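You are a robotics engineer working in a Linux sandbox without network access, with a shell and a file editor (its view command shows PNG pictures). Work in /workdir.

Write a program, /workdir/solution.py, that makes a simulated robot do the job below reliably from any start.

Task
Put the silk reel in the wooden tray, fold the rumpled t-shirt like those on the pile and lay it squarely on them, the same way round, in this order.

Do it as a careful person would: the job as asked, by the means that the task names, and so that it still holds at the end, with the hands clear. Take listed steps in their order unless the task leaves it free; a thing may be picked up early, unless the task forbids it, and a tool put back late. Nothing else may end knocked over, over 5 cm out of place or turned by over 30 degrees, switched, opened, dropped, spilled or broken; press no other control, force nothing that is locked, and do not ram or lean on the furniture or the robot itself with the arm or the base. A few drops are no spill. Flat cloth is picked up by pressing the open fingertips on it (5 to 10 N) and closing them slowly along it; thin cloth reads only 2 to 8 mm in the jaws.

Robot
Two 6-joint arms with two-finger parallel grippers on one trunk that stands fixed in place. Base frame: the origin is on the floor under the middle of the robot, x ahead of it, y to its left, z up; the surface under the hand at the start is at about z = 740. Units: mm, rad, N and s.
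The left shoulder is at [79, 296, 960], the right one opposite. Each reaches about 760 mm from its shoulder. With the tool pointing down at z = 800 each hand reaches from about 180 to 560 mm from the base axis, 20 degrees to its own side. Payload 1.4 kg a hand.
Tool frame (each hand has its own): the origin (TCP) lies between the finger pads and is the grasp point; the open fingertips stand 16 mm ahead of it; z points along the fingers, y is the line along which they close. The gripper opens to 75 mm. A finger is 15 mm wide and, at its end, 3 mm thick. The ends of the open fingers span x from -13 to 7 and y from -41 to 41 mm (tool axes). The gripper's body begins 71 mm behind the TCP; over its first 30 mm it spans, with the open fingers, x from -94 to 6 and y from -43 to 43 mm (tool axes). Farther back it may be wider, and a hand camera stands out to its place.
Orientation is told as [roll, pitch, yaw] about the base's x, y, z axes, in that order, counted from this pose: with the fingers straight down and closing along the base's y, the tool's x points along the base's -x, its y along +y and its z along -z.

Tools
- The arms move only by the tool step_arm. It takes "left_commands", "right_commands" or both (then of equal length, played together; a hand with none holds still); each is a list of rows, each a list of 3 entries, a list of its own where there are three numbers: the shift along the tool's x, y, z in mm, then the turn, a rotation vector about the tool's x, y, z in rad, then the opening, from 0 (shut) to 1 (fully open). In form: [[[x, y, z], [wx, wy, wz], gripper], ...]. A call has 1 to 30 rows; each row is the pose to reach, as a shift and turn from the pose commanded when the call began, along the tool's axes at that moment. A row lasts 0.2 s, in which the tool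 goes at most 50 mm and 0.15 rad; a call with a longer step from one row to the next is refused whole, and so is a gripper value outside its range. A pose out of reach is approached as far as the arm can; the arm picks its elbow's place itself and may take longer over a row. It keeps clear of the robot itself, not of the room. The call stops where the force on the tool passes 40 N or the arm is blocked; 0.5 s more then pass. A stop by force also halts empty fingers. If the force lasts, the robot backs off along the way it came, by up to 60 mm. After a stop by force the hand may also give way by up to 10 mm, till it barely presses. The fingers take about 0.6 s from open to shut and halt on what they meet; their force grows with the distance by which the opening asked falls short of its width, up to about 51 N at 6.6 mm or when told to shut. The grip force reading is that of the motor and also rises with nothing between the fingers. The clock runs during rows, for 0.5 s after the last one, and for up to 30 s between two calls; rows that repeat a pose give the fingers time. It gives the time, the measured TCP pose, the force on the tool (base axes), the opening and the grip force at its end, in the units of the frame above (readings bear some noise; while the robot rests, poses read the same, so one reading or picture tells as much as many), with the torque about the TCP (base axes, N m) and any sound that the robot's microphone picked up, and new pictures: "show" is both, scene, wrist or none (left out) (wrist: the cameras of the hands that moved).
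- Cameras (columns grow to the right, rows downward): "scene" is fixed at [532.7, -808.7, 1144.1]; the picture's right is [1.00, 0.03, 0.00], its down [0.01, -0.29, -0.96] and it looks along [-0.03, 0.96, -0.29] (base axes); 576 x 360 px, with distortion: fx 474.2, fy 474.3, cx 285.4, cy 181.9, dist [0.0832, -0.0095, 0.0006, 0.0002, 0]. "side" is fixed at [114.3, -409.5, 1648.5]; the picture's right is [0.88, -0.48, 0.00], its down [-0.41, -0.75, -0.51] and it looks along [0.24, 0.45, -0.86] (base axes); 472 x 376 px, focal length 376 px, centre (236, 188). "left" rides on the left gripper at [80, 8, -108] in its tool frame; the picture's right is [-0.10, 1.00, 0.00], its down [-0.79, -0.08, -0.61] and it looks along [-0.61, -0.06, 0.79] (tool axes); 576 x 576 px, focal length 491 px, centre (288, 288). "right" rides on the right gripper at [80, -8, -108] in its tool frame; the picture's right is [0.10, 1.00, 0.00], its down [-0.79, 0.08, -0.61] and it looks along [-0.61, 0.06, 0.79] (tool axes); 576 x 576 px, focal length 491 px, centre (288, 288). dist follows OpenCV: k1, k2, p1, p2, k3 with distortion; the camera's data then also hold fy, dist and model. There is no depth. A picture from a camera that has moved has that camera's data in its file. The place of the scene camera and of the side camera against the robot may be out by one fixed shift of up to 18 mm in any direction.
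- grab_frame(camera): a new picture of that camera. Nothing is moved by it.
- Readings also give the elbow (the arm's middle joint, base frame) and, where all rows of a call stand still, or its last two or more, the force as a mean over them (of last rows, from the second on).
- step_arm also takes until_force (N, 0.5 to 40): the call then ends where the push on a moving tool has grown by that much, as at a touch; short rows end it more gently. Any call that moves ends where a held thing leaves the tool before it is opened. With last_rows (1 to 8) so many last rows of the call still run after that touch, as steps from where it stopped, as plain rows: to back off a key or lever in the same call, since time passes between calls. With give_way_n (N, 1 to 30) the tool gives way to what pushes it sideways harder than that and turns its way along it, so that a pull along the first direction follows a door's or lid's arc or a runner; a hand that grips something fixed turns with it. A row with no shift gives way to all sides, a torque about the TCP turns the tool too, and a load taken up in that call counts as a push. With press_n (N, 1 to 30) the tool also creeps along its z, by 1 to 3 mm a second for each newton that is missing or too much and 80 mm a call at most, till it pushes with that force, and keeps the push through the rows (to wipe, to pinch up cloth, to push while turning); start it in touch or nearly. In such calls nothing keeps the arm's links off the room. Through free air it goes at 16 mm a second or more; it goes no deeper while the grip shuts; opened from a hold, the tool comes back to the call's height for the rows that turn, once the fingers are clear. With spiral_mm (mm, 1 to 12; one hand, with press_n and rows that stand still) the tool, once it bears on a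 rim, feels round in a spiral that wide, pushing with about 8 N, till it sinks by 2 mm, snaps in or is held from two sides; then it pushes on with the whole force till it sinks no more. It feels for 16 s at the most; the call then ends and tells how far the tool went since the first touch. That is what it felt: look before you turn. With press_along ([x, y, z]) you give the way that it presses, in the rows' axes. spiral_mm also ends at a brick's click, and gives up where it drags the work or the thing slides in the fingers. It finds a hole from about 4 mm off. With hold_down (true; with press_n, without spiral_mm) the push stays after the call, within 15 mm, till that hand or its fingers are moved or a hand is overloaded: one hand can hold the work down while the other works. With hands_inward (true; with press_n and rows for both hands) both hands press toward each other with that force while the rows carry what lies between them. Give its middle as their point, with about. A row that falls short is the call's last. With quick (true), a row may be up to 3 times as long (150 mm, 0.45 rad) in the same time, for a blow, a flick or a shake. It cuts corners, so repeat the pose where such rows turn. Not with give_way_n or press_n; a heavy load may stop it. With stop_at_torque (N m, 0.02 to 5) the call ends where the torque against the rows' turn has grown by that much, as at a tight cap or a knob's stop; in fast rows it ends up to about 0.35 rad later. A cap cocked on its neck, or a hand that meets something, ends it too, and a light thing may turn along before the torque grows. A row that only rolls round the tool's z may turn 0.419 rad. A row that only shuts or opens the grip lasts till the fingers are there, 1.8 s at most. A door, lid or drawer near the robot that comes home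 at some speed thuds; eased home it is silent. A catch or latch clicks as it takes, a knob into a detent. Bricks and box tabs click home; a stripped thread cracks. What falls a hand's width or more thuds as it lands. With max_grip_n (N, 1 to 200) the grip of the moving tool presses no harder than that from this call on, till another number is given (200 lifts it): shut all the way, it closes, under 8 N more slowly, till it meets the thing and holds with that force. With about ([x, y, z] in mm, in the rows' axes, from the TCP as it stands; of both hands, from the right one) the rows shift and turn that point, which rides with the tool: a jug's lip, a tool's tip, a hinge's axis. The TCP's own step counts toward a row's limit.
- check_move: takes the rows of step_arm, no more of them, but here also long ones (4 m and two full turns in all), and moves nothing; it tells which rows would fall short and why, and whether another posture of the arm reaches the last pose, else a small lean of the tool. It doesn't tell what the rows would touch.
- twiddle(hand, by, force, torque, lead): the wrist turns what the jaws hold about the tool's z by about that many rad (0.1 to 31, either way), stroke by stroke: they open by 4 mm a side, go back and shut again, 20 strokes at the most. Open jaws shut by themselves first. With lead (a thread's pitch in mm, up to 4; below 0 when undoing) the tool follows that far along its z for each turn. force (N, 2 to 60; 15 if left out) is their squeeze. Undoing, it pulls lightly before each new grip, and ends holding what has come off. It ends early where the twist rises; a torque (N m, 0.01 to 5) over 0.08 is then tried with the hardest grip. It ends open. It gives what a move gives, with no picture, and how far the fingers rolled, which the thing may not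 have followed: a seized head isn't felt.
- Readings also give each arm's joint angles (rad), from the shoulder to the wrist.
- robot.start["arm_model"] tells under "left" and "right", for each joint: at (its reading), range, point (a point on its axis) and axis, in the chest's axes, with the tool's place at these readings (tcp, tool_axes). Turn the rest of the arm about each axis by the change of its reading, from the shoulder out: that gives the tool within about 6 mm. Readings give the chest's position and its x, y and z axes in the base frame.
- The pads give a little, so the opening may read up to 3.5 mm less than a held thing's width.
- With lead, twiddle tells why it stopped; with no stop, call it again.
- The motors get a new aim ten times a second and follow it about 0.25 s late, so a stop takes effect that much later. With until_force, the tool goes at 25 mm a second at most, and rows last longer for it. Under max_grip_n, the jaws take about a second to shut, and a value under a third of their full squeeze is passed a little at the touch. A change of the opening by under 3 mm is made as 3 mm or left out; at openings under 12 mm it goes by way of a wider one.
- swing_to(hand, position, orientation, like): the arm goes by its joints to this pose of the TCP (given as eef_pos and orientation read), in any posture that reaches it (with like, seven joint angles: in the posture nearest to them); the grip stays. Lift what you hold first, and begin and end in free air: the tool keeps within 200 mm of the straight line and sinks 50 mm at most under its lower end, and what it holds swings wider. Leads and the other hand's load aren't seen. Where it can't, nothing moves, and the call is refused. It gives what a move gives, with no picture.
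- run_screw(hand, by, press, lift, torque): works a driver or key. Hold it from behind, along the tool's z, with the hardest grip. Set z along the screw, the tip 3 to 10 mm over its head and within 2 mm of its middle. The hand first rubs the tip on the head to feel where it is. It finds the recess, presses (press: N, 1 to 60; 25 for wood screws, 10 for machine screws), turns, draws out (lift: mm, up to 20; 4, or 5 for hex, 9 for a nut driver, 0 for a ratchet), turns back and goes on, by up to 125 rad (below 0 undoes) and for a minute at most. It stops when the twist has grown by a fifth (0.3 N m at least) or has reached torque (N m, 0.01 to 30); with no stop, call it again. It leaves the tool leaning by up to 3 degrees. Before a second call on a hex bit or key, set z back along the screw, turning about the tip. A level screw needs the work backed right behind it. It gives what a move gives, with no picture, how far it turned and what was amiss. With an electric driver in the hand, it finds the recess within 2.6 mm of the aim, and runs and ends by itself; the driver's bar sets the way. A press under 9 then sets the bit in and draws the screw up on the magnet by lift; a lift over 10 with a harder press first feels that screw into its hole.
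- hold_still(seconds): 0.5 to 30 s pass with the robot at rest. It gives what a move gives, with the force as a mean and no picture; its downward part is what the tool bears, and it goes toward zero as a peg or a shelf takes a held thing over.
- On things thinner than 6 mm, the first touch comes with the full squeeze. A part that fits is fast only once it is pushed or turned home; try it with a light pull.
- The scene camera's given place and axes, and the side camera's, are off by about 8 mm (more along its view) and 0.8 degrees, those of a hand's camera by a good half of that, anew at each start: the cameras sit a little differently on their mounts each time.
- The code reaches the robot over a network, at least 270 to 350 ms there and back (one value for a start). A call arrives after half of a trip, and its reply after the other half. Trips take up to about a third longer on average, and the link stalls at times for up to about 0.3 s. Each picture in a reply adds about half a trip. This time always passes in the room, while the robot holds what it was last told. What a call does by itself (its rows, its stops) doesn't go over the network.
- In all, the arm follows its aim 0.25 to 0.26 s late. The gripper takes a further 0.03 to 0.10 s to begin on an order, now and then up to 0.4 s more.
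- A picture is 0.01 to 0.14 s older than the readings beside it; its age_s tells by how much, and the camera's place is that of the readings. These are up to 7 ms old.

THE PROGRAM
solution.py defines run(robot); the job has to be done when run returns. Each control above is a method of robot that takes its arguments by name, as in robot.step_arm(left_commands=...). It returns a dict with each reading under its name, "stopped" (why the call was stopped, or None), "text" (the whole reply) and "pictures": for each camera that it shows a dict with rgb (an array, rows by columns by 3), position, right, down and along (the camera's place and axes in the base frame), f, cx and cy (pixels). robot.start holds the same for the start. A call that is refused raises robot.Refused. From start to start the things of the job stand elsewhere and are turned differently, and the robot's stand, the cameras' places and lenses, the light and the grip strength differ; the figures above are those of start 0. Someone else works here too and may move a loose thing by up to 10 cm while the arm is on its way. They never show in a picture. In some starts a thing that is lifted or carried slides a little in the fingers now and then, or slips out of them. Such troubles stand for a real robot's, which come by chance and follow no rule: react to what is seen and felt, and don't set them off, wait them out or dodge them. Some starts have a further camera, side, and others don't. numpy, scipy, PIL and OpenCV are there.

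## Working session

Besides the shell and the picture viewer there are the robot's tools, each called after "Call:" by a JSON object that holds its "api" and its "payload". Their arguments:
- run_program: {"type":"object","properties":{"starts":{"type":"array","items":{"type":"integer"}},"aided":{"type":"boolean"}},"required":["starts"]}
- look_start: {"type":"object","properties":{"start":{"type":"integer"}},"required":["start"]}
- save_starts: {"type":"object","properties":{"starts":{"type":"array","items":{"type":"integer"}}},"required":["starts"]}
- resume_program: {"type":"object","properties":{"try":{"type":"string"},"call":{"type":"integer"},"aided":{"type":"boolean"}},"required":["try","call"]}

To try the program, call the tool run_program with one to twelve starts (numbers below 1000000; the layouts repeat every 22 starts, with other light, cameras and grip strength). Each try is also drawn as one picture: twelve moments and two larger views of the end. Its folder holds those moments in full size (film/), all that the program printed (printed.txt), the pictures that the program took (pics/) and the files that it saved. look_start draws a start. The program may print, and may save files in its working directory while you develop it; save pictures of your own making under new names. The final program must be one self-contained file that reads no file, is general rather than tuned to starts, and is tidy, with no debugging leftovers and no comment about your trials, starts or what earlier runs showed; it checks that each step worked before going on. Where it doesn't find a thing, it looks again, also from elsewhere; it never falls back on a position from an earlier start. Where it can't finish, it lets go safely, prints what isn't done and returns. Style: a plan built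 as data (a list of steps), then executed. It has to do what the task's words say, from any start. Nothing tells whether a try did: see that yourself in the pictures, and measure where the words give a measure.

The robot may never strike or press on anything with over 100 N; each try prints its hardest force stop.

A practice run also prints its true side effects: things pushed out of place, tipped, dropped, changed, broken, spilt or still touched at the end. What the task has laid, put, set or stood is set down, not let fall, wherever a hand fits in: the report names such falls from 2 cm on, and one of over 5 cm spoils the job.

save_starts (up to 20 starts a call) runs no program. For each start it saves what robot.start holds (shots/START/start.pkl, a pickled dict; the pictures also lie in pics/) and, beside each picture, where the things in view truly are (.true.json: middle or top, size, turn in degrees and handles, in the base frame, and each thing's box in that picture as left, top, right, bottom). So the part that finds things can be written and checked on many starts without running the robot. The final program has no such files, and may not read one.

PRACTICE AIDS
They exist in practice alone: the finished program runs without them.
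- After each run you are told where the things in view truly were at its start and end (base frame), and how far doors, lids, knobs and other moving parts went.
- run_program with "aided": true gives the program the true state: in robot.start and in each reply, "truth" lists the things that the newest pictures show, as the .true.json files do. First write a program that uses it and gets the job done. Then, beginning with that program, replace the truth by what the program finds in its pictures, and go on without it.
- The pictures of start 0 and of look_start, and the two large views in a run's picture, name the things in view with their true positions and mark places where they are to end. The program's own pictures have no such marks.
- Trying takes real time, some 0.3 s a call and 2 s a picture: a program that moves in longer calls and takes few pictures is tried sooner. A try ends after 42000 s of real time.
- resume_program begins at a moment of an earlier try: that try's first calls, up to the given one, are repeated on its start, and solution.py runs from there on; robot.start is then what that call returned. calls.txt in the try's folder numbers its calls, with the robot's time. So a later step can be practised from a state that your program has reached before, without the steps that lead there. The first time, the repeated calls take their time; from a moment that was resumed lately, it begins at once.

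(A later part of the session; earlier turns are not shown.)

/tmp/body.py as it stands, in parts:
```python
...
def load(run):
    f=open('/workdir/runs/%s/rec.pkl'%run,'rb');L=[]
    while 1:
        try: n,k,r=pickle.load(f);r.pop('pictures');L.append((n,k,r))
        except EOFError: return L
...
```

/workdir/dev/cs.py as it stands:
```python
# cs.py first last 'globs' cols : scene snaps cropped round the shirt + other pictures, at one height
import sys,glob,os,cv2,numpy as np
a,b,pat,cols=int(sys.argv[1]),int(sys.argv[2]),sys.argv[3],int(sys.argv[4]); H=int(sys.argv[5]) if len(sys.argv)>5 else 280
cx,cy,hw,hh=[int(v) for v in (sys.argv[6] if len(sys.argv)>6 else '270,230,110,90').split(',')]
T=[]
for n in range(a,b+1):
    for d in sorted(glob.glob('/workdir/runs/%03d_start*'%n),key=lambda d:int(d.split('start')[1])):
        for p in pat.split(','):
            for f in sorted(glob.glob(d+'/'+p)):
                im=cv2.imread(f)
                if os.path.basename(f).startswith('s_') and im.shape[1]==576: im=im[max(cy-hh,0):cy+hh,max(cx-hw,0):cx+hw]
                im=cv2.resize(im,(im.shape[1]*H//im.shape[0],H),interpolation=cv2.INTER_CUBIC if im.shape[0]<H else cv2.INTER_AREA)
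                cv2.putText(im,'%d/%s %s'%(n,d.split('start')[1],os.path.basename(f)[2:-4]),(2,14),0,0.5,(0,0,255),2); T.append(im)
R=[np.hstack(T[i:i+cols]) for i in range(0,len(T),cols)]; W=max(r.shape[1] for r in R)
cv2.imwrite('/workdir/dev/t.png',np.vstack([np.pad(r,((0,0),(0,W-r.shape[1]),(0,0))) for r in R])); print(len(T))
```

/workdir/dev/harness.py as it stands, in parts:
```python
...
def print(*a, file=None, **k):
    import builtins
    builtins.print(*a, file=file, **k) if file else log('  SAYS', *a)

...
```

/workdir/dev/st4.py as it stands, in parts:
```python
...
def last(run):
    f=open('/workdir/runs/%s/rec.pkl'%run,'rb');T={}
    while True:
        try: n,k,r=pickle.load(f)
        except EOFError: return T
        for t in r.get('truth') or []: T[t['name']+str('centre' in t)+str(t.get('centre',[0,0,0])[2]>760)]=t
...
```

View /workdir/runs/087_start55/f_side.jpg

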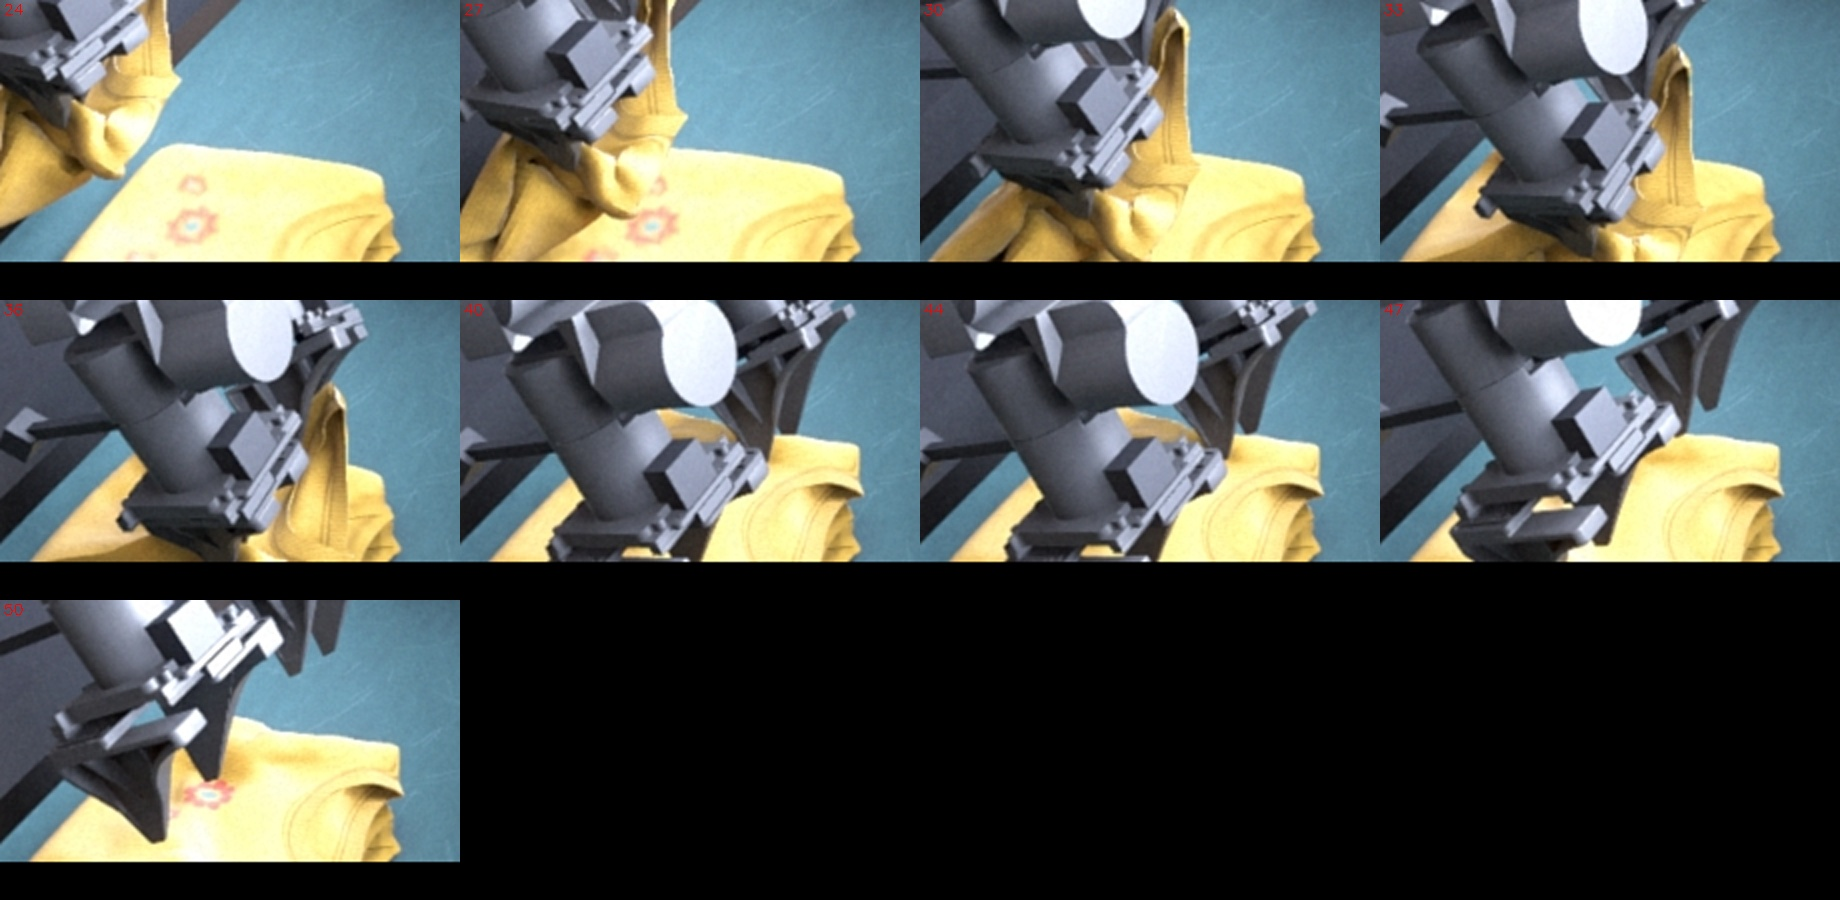

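View /workdir/runs/087_start55/film.png

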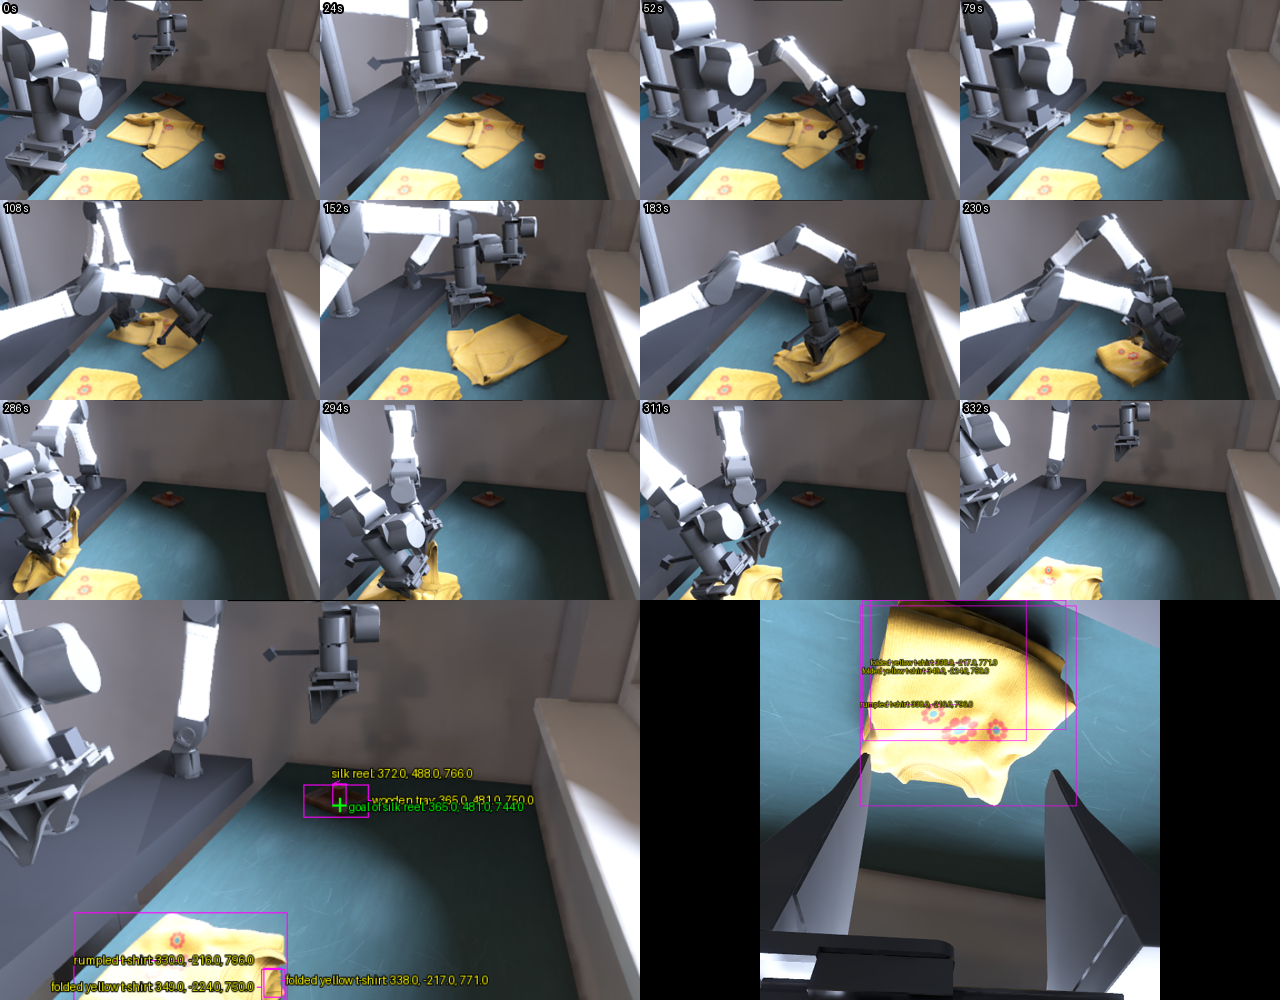

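```bash
cd /workdir/dev && cat harness.py && cat ln.py && python3 ln.py 84 87
```

```text
# ---- development harness
import os, re, time, pickle, sys, json, traceback
np.set_printoptions(precision=1, suppress=True, linewidth=200)
RUN = os.path.basename(os.getcwd())
_m = re.search(r'start(\d+)', RUN)
START = int(_m.group(1)) if _m else 0
_log = open('log.txt', 'a')
TAP = None
def log(*a):
    print(*a, file=_log, flush=True)
def short(x): return str(np.round(x).astype(int).tolist()).replace(' ', '')
class Tap:
    def __init__(s, robot):
        global TAP; TAP = s
        s.r = robot; s.start = robot.start; s.Refused = robot.Refused; s.n = 0; s.truth = robot.start.get('truth'); s.f = open('rec.pkl', 'wb')
        s.keep('start', {}, robot.start)
    def keep(s, name, k, r):
        c = dict(r); c.pop('text', None)
        c['pictures'] = {n: {**p, 'rgb': cv2.imencode('.png', p['rgb'], [cv2.IMWRITE_PNG_COMPRESSION, 1])[1]} for n, p in (r.get('pictures') or {}).items()}
        pickle.dump((name, k, c), s.f); s.f.flush()
    def __getattr__(s, name):
        def call(**k):
            t = time.time(); r = getattr(s.r, name)(**k); s.n += 1
            s.keep(name, k, r)
            if name == 'check_move':
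                if 'every row' not in r['text']: log(s.n, 'CHECK', r['text'][:200])
                return r
            if r.get('truth'): s.truth = r['truth']
            extra = {a: b for a, b in r.items() if not a.startswith(('left_', 'right_', 'chest', 'taken')) and 'allow a turn' not in a and a not in ('t', 'text', 'truth', 'pictures', 'stopped', 'arm_model', 'stops so far')}
            log('#' * (not (r.get('stopped') or extra)) + str(s.n), name, 'real %.0f' % (time.time() - t), 't', r.get('t'), 'w', r.get('left_gripper_width'), r.get('right_gripper_width'), r.get('stopped') or '', extra or '')
            return r
        return call
    def thing(s, name):
        return [t for t in s.truth or [] if t['name'].startswith(name) and 'centre' in t]
    def snap(s, label, cams=('scene',)):
        for c in cams:
            if c not in s.start['pictures']: c = 'scene'
            cv2.imwrite('s_%03d_%s.jpg' % (s.n, label), s.grab_frame(camera=c)['pictures'][c]['rgb'][..., ::-1])
def upright(views, F, a0, a1, u0, u1, h, k=1.0):
    A_, U = np.meshgrid(np.arange(a1, a0, -1 / k), np.arange(u1, u0, -1 / k), indexing='ij'); P = at_height(F.placed(np.dstack([A_, U])), h)
    acc, W = 0, 1e-20
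    for v in views:
        px = v.project(P).astype('f4'); d = np.linalg.norm(P - v.camera.p, axis=2)
        w = cv2.remap(cv2.distanceTransform(v.clear(), cv2.DIST_L2, 3).clip(0, 25) / 25, px, None, 1) * ((v.camera.p[2] - P[..., 2]) / d) ** 8 * (300 / d) ** 2
        w = w ** 4; acc = acc + cv2.remap(v.rgb, px, None, 1) * w[..., None]; W = W + w
    return np.ascontiguousarray((acc / W[..., None]).astype('u1')[..., ::-1])
def truth_in(F):
    T = TAP.thing('rumpled')
    return '' if not T else 'sides %s top %d TRUE %s' % (short(np.linalg.norm(np.array(T[0]['corners'])[:, :2] - np.roll(T[0]['corners'], 1, 0)[:, :2], axis=1)), T[0]['top_z'] - 740, short(F.of(T[0]['own_corners'] + [T[0]['neck']])))
def wrapped(name, after=None, before=None):
    f = globals()[name]
    def g(*a, **k):
        if before: before(*a, **k)
        r = f(*a, **k)
        if after: after(r, *a, **k)
        return r
    g.__name__ = name; globals()[name] = g
LAST = {}
_TM = TableMap.__init__
def _tm(s, views, h=2.0): LAST['views'] = list(views); _TM(s, views, h)
TableMap.__init__ = _tm
STAGE = ['']
def _seen(r, job, frame, targets, level=0):
    size = (-260, 260, -280, 150) if level < 6 else (-260, 260, -140, 140) if level < 10 else (-160, 160, -140, 140)
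    if level == 3: size = (-260, 260, -280, 280)
    cv2.imwrite('o_%03d_%s.jpg' % (TAP.n, {3: 's', 4: 'a', 8: 'b', 14: 'c'}.get(level, 'x')), upright(LAST['views'], frame, *size, level + 4))
    L = frame.of(job.shirt); lo, hi = L[:, 0].min(), L[:, 0].max()
    log('  seen', len(LAST['views']), 'area %.0f a %.0f..%.0f' % (area(job.shirt) / 1000, lo, hi), *[short(span_at(L, a)) for a in np.linspace(lo + 25, hi - 50, 4)], truth_in(frame))
wrapped('see_shirt', _seen)
def _edge(r, view, s, level):
    LAST.setdefault('edges', []).append('%s%+.0f' % (view.arm.hand[0], r))
def _edge0(view, s, level):
    im = view.rgb[..., ::-1].copy()
    for side in (-1, 1): cv2.drawMarker(im, tuple(int(v) for v in view.project(at_height(s.goal.p[:2] + side * view.arm.opening / 2 * direction(s.goal.yaw + np.pi / 2), level))), (255, 0, 0), 0, 8, 1)
    cv2.imwrite('p_%03d_%s%s.jpg' % (TAP.n, STAGE[0], view.arm.hand[0]), im[:288, 144:432])
wrapped('edge_shift', _edge, _edge0)
def where(rig, hands=HANDS):
    return ' '.join('%s off%s ang%s w%.1f' % (h[0], short(rig.pose(h).p + rig.pose(h).R @ rig.arms[h].goal.point - rig.arms[h].goal.p), short(np.degrees([*angles_of(rig.pose(h).R), np.arcsin(rig.pose(h).R[2, 1])])), rig.width(h)) for h in sorted(hands))
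wrapped('press_and_close', lambda r, rig, station, *a, **k: log('  pinch', *LAST.pop('edges', []), where(rig, station)))
SNAPS = set()
def _hold(rig, hands=HANDS, *a):
    log('  hold', where(rig, hands))
    if STAGE[0] in SNAPS: TAP.snap(STAGE[0] + 'hold')
wrapped('check_hold', None, _hold)
def _go(rig, *a, **k):
    if STAGE[0] in 'A': log('  down', where(rig))
wrapped('let_go', None, _go)
wrapped('place_for_strip', lambda r, job: log('  place %.0f' % np.degrees(r[0].angle), short(r[0].origin), 'hem to %.0f' % r[0].of(r[1])[0]))
wrapped('locate', lambda r, rig, name, *a, **k: log('  ', name, short(r.frame.origin), '%.0f' % np.degrees(wrap(r.frame.angle)), 'lying' * r.lying, 'true', *[short(t['centre']) for t in TAP.thing({'silk reel': 'silk', 'tray': 'wooden', 'pile': 'folded'}[name])[:1]]))
wrapped('best_hold', lambda r, rig, hand, reel, target: log('  carry', hand, 'to', short(target), short(np.degrees(r))))
wrapped('fit_strip', lambda r, job, *a: log('  fit %.0f' % np.degrees(r[0].angle - job.strip.angle), short(job.strip.of(r[0].origin)), 'miss %.1f' % r[1]))
_smooth = smooth_path
def smooth_path(arms, knots, margin=0.0):
    q = _smooth(arms, knots, margin); d = np.abs(np.diff(np.concatenate([[[arms[h].q for h in HANDS]], q]), axis=0))
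    if d.max() > 0.9: log('   JUMP %.2f' % d.max(), [int(i) for i in np.unravel_index(d.argmax(), d.shape)], len(q))
    return q
def pack(x): return ('F', x.origin, x.angle) if isinstance(x, Frame) else ('S', pack(x.frame), x.sure, x.lying) if isinstance(x, Sight) else ('M', vars(x)) if isinstance(x, TableMap) else x
def unpack(x):
    if not isinstance(x, tuple): return x
    if x[0] == 'M': m = TableMap.__new__(TableMap); vars(m).update(x[1]); return m
    return Frame(*x[1:]) if x[0] == 'F' else Sight(unpack(x[1]), *x[2:])
def keep(job, label):
    pickle.dump(({h: (a.errors, a.clear) for h, a in job.rig.arms.items()}, {k: pack(v) for k, v in vars(job).items() if k not in ('rig', 'views')}), open('state_%s.pkl' % label, 'wb')); log('#STATE', label, TAP.n)
    pickle.dump({h: (a.errors, a.clear) for h, a in job.rig.arms.items()}, open('cal.pkl', 'wb'))
def restore(job, src, label):
    arms, state = pickle.load(open('/workdir/runs/%s/state_%s.pkl' % (src, label), 'rb'))
    for h, a in job.rig.arms.items(): a.errors, a.clear = arms[h]
    vars(job).update({k: unpack(v) for k, v in state.items()}); job.rig.restart()
    old = job.others; sh, re_ = job.shirt, job.reel
    if old is None: job.shirt, job.reel = job.first_outline, Sight(Frame(job.first_reel, 0), True)
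    job.matches = 99; knows_the_table(job); job.shirt, job.reel = sh, re_
    if old is not None: job.others = old
    if job.landing is None and job.strip: job.landing = job.strip.at(-10, 0)
def final_look(job):
    F = job.pile.frame; views = inspect(job.rig, 'right', F.at(10, 0), 70)
    views.append(job.rig.look(alone('right', watching('right', F.origin, 60, 0, Look(210, 0.25, 0.6, 0.48))))['right'])
    im = upright(views[:2], F, -160, 160, -140, 140, 70)
    cv2.polylines(im, [np.int32([140, 160] - FOLDED[:, ::-1])], True, (255, 0, 0), 1)
    cv2.imwrite('o_999_end.jpg', im); cv2.imwrite('w_999_end.jpg', views[2].rgb[..., ::-1]); TAP.snap('end')
    P = TAP.thing('folded'); T = TAP.thing('rumpled')
    if P and T:
        G = Frame(json.load(open('/workdir/dev/layouts.json'))[str(START % 22)]['folded']['centre'], 0)
        log('  end', truth_in(G), 'box', short(G.of(T[0]['corners'])), 'pile', short(G.of(P[0]['centre'])))
wrapped('overhang', lambda r, job: log('  overhang', short(r)))
wrapped('knows_the_table', lambda r, job: log('  matches', job.matches, 'room', *['%.0f' % a.side_room for a in job.rig.arms.values()], r))
def print(*a, file=None, **k):
    import builtins
    builtins.print(*a, file=file, **k) if file else log('  SAYS', *a)

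CLOSE = set()
_play = Rig.play
def _play2(rig, commands, openings=None, **k):
    closing = openings and any(w[-1] == 0 for w in openings.values()) and STAGE[0] in CLOSE
    def shot(tag):
        for h in commands: cv2.imwrite('q_%03d_%s%s%s.jpg' % (TAP.n, STAGE[0], h[0], tag), TAP.grab_frame(camera=h)['pictures'][h]['rgb'][80:320, 168:408, ::-1])
    if closing: shot('0')
    _play(rig, commands, openings, **k)
    if closing: shot('1')
Rig.play = _play2
# lengths of the folded shirt after C and after D from the truth
import sys,glob,os,pickle,numpy as np,json
def meas(t):
    C=np.array(t['corners'])[:,:2];n=np.array(t['neck'][:2]);o=np.argsort(-np.linalg.norm(C-n,axis=1));f=C[o[:2]].mean(0);s=C[o[2:]].mean(0)
    ax=(s-f)/np.linalg.norm(s-f);H=(np.array(t['own_corners'])[:2,:2]-f)@ax
    return 'neck %3.0f sh %3.0f hem %3.0f %3.0f w %3.0f %3.0f top %2.0f'%((n-f)@ax,(s-f)@ax,*H,np.linalg.norm(C[o[0]]-C[o[1]]),np.linalg.norm(C[o[2]]-C[o[3]]),t['top_z']-(740 if t['centre'][2]<780 else 782))
for d in sorted(sum([glob.glob('/workdir/runs/%03d_start*'%int(a)) for a in sys.argv[1:]],[]),key=lambda d:(d.split('_')[0],int(d.split('start')[1]))):
    L=open(d+'/log.txt').read();cC=[int(l.split()[2]) for l in L.split('\n') if l.startswith('#STATE C')] or [0]
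    f=open(d+'/rec.pkl','rb');c=-1;a=b=None
    while True:
        try: n,k,r=pickle.load(f);c+=1
        except EOFError: break
        for t in r.get('truth') or []:
            if t['name'].startswith('rumpled') and 'corners' in t:
                b=t
                if c<=cC[0]: a=t
    if a and '  end' in L: print(os.path.basename(d).replace('_start','/').ljust(8),meas(a),'|',meas(b),L.split('\n')[0][:50])
084/22   neck 209 sh 193 hem 191 173 w 186 184 top 51 | neck 198 sh 184 hem 189 155 w 187 174 top 56 
084/23   neck 230 sh 211 hem 165 145 w 203 195 top 33 | neck 184 sh 190 hem 164 118 w 203 168 top 53 
084/24   neck 197 sh 184 hem 184 151 w 186 184 top 56 | neck 189 sh 180 hem 181 139 w 186 155 top 54 
084/25   neck 225 sh 215 hem 171 166 w 197 181 top 36 | neck 202 sh 204 hem 169 143 w 197 169 top 44 
084/30   neck 217 sh 206 hem 189 146 w 186 180 top 41 | neck 192 sh 193 hem 173 122 w 187 165 top 52 
084/33   neck 210 sh 202 hem 191 168 w 186 170 top 41 | neck 194 sh 190 hem 181 149 w 187 165 top 46 
084/35   neck 202 sh 202 hem 164 171 w 197 173 top 45 | neck 203 sh 197 hem 158 151 w 197 149 top 49 
084/39   neck 209 sh 199 hem 184 184 w 186 178 top 38 | neck 189 sh 189 hem 171 169 w 195 168 top 48 
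084/41   neck 216 sh 206 hem 178 166 w 181 192 top 44 | neck 202 sh 190 hem 174 146 w 187 188 top 44 
084/43   neck 214 sh 206 hem 170 176 w 186 170 top 36 | neck 177 sh 188 hem 160 150 w 181 173 top 45 
084/163  neck 209 sh 195 hem 181 175 w 195 182 top 38 | neck 195 sh 181 hem 171 155 w 195 187 top 50 
084/170  neck 204 sh 201 hem 171 173 w 184 185 top 44 | neck 190 sh 195 hem 163 153 w 185 167 top 47 
087/55   neck 215 sh 204 hem 175 149 w 186 181 top 40 | neck 196 sh 190 hem 170 128 w 186 190 top 43 085_start55 C SPLIT=5 
```

```bash
cd /workdir/dev && cat > tr.py <<'E'
import sys,pickle,numpy as np,json,glob
d=glob.glob('/workdir/runs/'+sys.argv[1])[0]; S=int(d.split('start')[1])
P=np.array(json.load(open('layouts.json'))[str(S%22)]['folded']['centre'][:2])
f=open(d+'/rec.pkl','rb');c=-1;last=None
r0=lambda x:str(np.round(x).astype(int).tolist()).replace(' ','')
while True:
    try: n,k,r=pickle.load(f);c+=1
    except EOFError: break
    if 'left_eef_pos' in r: last=r
    for t in r.get('truth') or []:
        if t['name'].startswith('rumpled') and 'corners' in t and c>=int(sys.argv[2]):
            print(c,'L',r0(np.array(last['left_eef_pos'])-[*P,782]),'R',r0(np.array(last['right_eef_pos'])-[*P,782]),'box',r0(np.array(t['corners'])-([*P,782] if len(t['corners'][0])>2 else P)),'size',t.get('size'),'neck',r0(np.array(t['neck'])-[*P,782]),'hem',r0(np.array(t['own_corners'][:2])-[*P,782]))
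        if t['name'].startswith('folded') and c==int(sys.argv[2]): print(t)
E
python3 tr.py 087_start55 25; python3 - <<'E'
import pickle
f=open('/workdir/runs/087_start55/rec.pkl','rb')
while True:
    try: n,k,r=pickle.load(f)
    except EOFError: break
    if r.get('truth'): last=r['truth']
for t in last:
    if 'shirt' in t['name']: print(t)
E
```

```text
25 L [-99,57,150] R [-91,-44,126] box [[-68,76,190],[-171,84,40],[-156,-94,67],[-33,-57,102]] size None neck [-45,21,166] hem [[-68,21,148],[-87,-10,106]]
{'name': 'folded yellow t-shirt', 'centre': [338.0, -217.0, 771.0], 'size': [189.0, 229.0, 21.0], 'yaw': -89.0, 'tilt': 0, 'foot_top_z': [761.0, 782.0]}
{'name': 'folded yellow t-shirt', 'centre': [349.0, -224.0, 750.0], 'size': [189.0, 229.0, 21.0], 'yaw': -91.0, 'tilt': 0, 'foot_top_z': [738.0, 762.0]}
26 L [-99,57,150] R [-91,-44,126] box [[-68,76,190],[-169,85,40],[-155,-94,67],[-33,-57,102]] size None neck [-45,21,166] hem [[-68,21,148],[-87,-10,106]]
27 L [-66,55,123] R [-58,-46,98] box [[-36,77,163],[-140,83,16],[-121,-97,36],[1,-57,77]] size None neck [-13,19,142] hem [[-36,19,122],[-53,-11,79]]
28 L [-66,55,123] R [-58,-46,98] box [[-36,77,163],[-140,83,16],[-121,-97,36],[2,-57,77]] size None neck [-13,19,142] hem [[-35,19,122],[-53,-11,79]]
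29 L [-66,55,123] R [-58,-46,98] box [[-36,77,162],[-140,83,15],[-121,-97,36],[-3,-64,69]] size None neck [-12,20,141] hem [[-35,20,121],[-53,-11,79]]
30 L [-28,53,89] R [-21,-49,67] box [[4,76,128],[-132,80,16],[-112,-102,13],[40,-60,48]] size None neck [28,19,107] hem [[4,19,88],[-15,-13,47]]
31 L [-28,53,89] R [-21,-49,67] box [[4,76,128],[-132,80,16],[-112,-102,13],[40,-60,48]] size None neck [28,19,107] hem [[4,18,88],[-15,-13,46]]
32 L [-28,53,89] R [-21,-49,67] box [[4,76,128],[-132,80,16],[-112,-102,13],[40,-60,48]] size None neck [28,19,107] hem [[4,18,88],[-15,-13,46]]
33 L [2,52,62] R [9,-51,42] box [[37,75,101],[-112,87,3],[-108,-97,16],[65,-70,20]] size None neck [61,19,78] hem [[35,18,60],[15,-14,20]]
34 L [2,52,62] R [9,-51,42] box [[37,75,101],[-112,87,3],[-108,-97,16],[65,-70,20]] size None neck [61,20,77] hem [[35,18,60],[15,-14,20]]
35 L [2,52,62] R [9,-51,42] box [[37,75,101],[-112,87,3],[-108,-97,16],[65,-70,20]] size None neck [61,20,77] hem [[35,18,60],[15,-14,20]]
36 L [30,46,38] R [26,-56,36] box [[67,67,76],[-86,94,6],[-101,-92,9],[79,-82,18]] size None neck [90,14,50] hem [[64,12,36],[30,-20,8]]
37 L [30,46,38] R [26,-56,36] box [[68,68,76],[-85,94,5],[-101,-92,9],[79,-82,18]] size None neck [90,14,50] hem [[64,12,37],[31,-20,9]]
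38 L [34,48,36] R [26,-58,36] box [[75,73,70],[-86,94,4],[-103,-92,17],[84,-85,17]] size None neck [97,18,29] hem [[72,11,25],[31,-20,9]]
39 L [34,48,36] R [26,-58,36] box [[75,73,70],[-86,94,4],[-103,-92,17],[84,-85,17]] size None neck [97,18,29] hem [[72,11,25],[31,-20,9]]
40 L [34,84,32] R [27,-88,34] box [[97,99,18],[-88,93,2],[-104,-92,16],[90,-91,13]] size None neck [100,19,1] hem [[74,17,14],[32,-20,9]]
41 L [34,84,32] R [27,-88,34] box [[98,99,18],[-88,93,2],[-104,-92,16],[90,-91,13]] size None neck [100,19,1] hem [[74,17,14],[32,-20,9]]
42 L [34,84,32] R [27,-88,34] box [[98,99,18],[-88,93,2],[-104,-92,16],[90,-91,13]] size None neck [100,19,1] hem [[74,17,14],[32,-20,9]]
43 L [34,84,32] R [27,-88,34] box [[98,99,18],[-88,93,2],[-104,-92,16],[90,-91,13]] size None neck [100,19,1] hem [[74,17,14],[32,-20,9]]
44 L [34,85,34] R [25,-88,34] box [[97,99,18],[-88,93,2],[-104,-92,16],[89,-91,13]] size None neck [100,19,1] hem [[74,17,14],[32,-20,10]]
45 L [34,85,34] R [25,-88,34] box [[98,99,19],[-88,93,2],[-104,-92,16],[89,-91,13]] size None neck [100,18,1] hem [[74,17,13],[32,-20,10]]
46 L [34,85,34] R [25,-88,34] box [[98,99,19],[-88,93,2],[-104,-92,16],[89,-91,13]] size None neck [100,18,1] hem [[74,17,13],[32,-20,10]]
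47 L [35,85,58] R [26,-89,64] box [[98,99,19],[-88,93,2],[-104,-92,16],[90,-91,13]] size None neck [100,18,1] hem [[74,17,13],[32,-20,10]]
48 L [35,85,58] R [26,-89,64] box [[98,99,19],[-88,93,2],[-104,-92,16],[90,-91,13]] size None neck [100,18,1] hem [[74,17,13],[32,-20,10]]
49 L [35,85,58] R [26,-89,64] box [[98,99,19],[-88,93,2],[-104,-92,16],[90,-91,13]] size None neck [100,18,1] hem [[74,17,13],[32,-20,10]]
50 L [36,85,113] R [25,-88,118] box [[98,99,19],[-88,93,2],[-104,-92,16],[90,-91,13]] size None neck [100,18,1] hem [[74,17,13],[32,-20,10]]
51 L [36,85,113] R [25,-88,118] box [[98,99,19],[-88,93,2],[-104,-92,16],[90,-91,13]] size None neck [100,18,1] hem [[74,17,13],[32,-20,10]]
52 L [36,85,113] R [25,-88,118] box [[98,99,19],[-88,93,2],[-104,-92,16],[90,-91,13]] size None neck [100,18,1] hem [[74,17,13],[32,-20,10]]
53 L [4,587,221] R [-4,13,218] box [[98,99,19],[-88,93,2],[-104,-92,16],[90,-91,13]] size None neck [100,18,1] hem [[74,17,13],[32,-20,10]]
54 L [4,587,221] R [-4,13,218] box [[98,99,19],[-88,93,2],[-104,-92,16],[90,-91,13]] size None neck [100,18,1] hem [[74,17,13],[32,-20,10]]
55 L [5,586,223] R [-20,9,208] box [[98,99,19],[-88,93,2],[-104,-92,16],[90,-91,13]] size None neck [100,18,1] hem [[74,17,13],[32,-20,10]]
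56 L [5,586,223] R [-20,9,208] box [[98,99,19],[-88,93,2],[-104,-92,16],[90,-91,13]] size None neck [100,18,1] hem [[74,17,13],[32,-20,10]]
57 L [6,587,224] R [7,12,228] box [[98,99,19],[-88,93,2],[-104,-92,16],[90,-91,13]] size None neck [100,18,1] hem [[74,17,13],[32,-20,10]]
58 L [6,587,224] R [7,12,228] box [[98,99,19],[-88,93,2],[-104,-92,16],[90,-91,13]] size None neck [100,18,1] hem [[74,17,13],[32,-20,10]]
59 L [6,587,225] R [-10,9,213] box [[98,99,19],[-88,93,2],[-104,-92,16],[90,-91,13]] size None neck [100,18,1] hem [[74,17,13],[32,-20,10]]
60 L [6,587,225] R [-10,9,213] box [[98,99,19],[-88,93,2],[-104,-92,16],[90,-91,13]] size None neck [100,18,1] hem [[74,17,13],[32,-20,10]]
61 L [5,587,221] R [-146,-40,222] box [[98,99,19],[-88,93,2],[-104,-92,16],[90,-91,13]] size None neck [100,18,1] hem [[74,17,13],[32,-20,10]]
62 L [5,587,221] R [-146,-40,222] box [[98,99,19],[-88,93,2],[-104,-92,16],[90,-91,13]] size None neck [100,18,1] hem [[74,17,13],[32,-20,10]]
{'name': 'rumpled t-shirt', 'centre': [330.0, -216.0, 796.0], 'corners': [[436.0, -118.0, 801.0], [250.0, -124.0, 784.0], [234.0, -309.0, 798.0], [428.0, -308.0, 795.0]], 'top_z': 825.0, 'own_corners': [[412.0, -200.0, 795.0], [370.0, -237.0, 792.0], [376.0, -189.0, 799.0], [353.0, -240.0, 787.0]], 'lies_open': 0.27, 'neck': [438.0, -199.0, 783.0]}
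{'name': 'folded yellow t-shirt', 'centre': [338.0, -217.0, 771.0], 'size': [189.0, 229.0, 21.0], 'yaw': -89.0, 'tilt': 0, 'foot_top_z': [761.0, 782.0]}
{'name': 'folded yellow t-shirt', 'centre': [349.0, -224.0, 750.0], 'size': [189.0, 229.0, 21.0], 'yaw': -91.0, 'tilt': 0, 'foot_top_z': [738.0, 762.0]}
```

```bash
cd /workdir/dev && python3 cs.py 85 87 'w_999_end.jpg' 5 380 && ls /workdir/runs | tail -25
```

```text
20
084_start41
084_start43
085_start185
085_start44
085_start45
085_start46
085_start47
085_start55
085_start57
085_start61
085_start65
085_start66
085_start68
085_start84
086_start109
086_start40
086_start51
086_start54
086_start56
086_start58
086_start79
086_start83
086_start87
086_start88
087_start55
```

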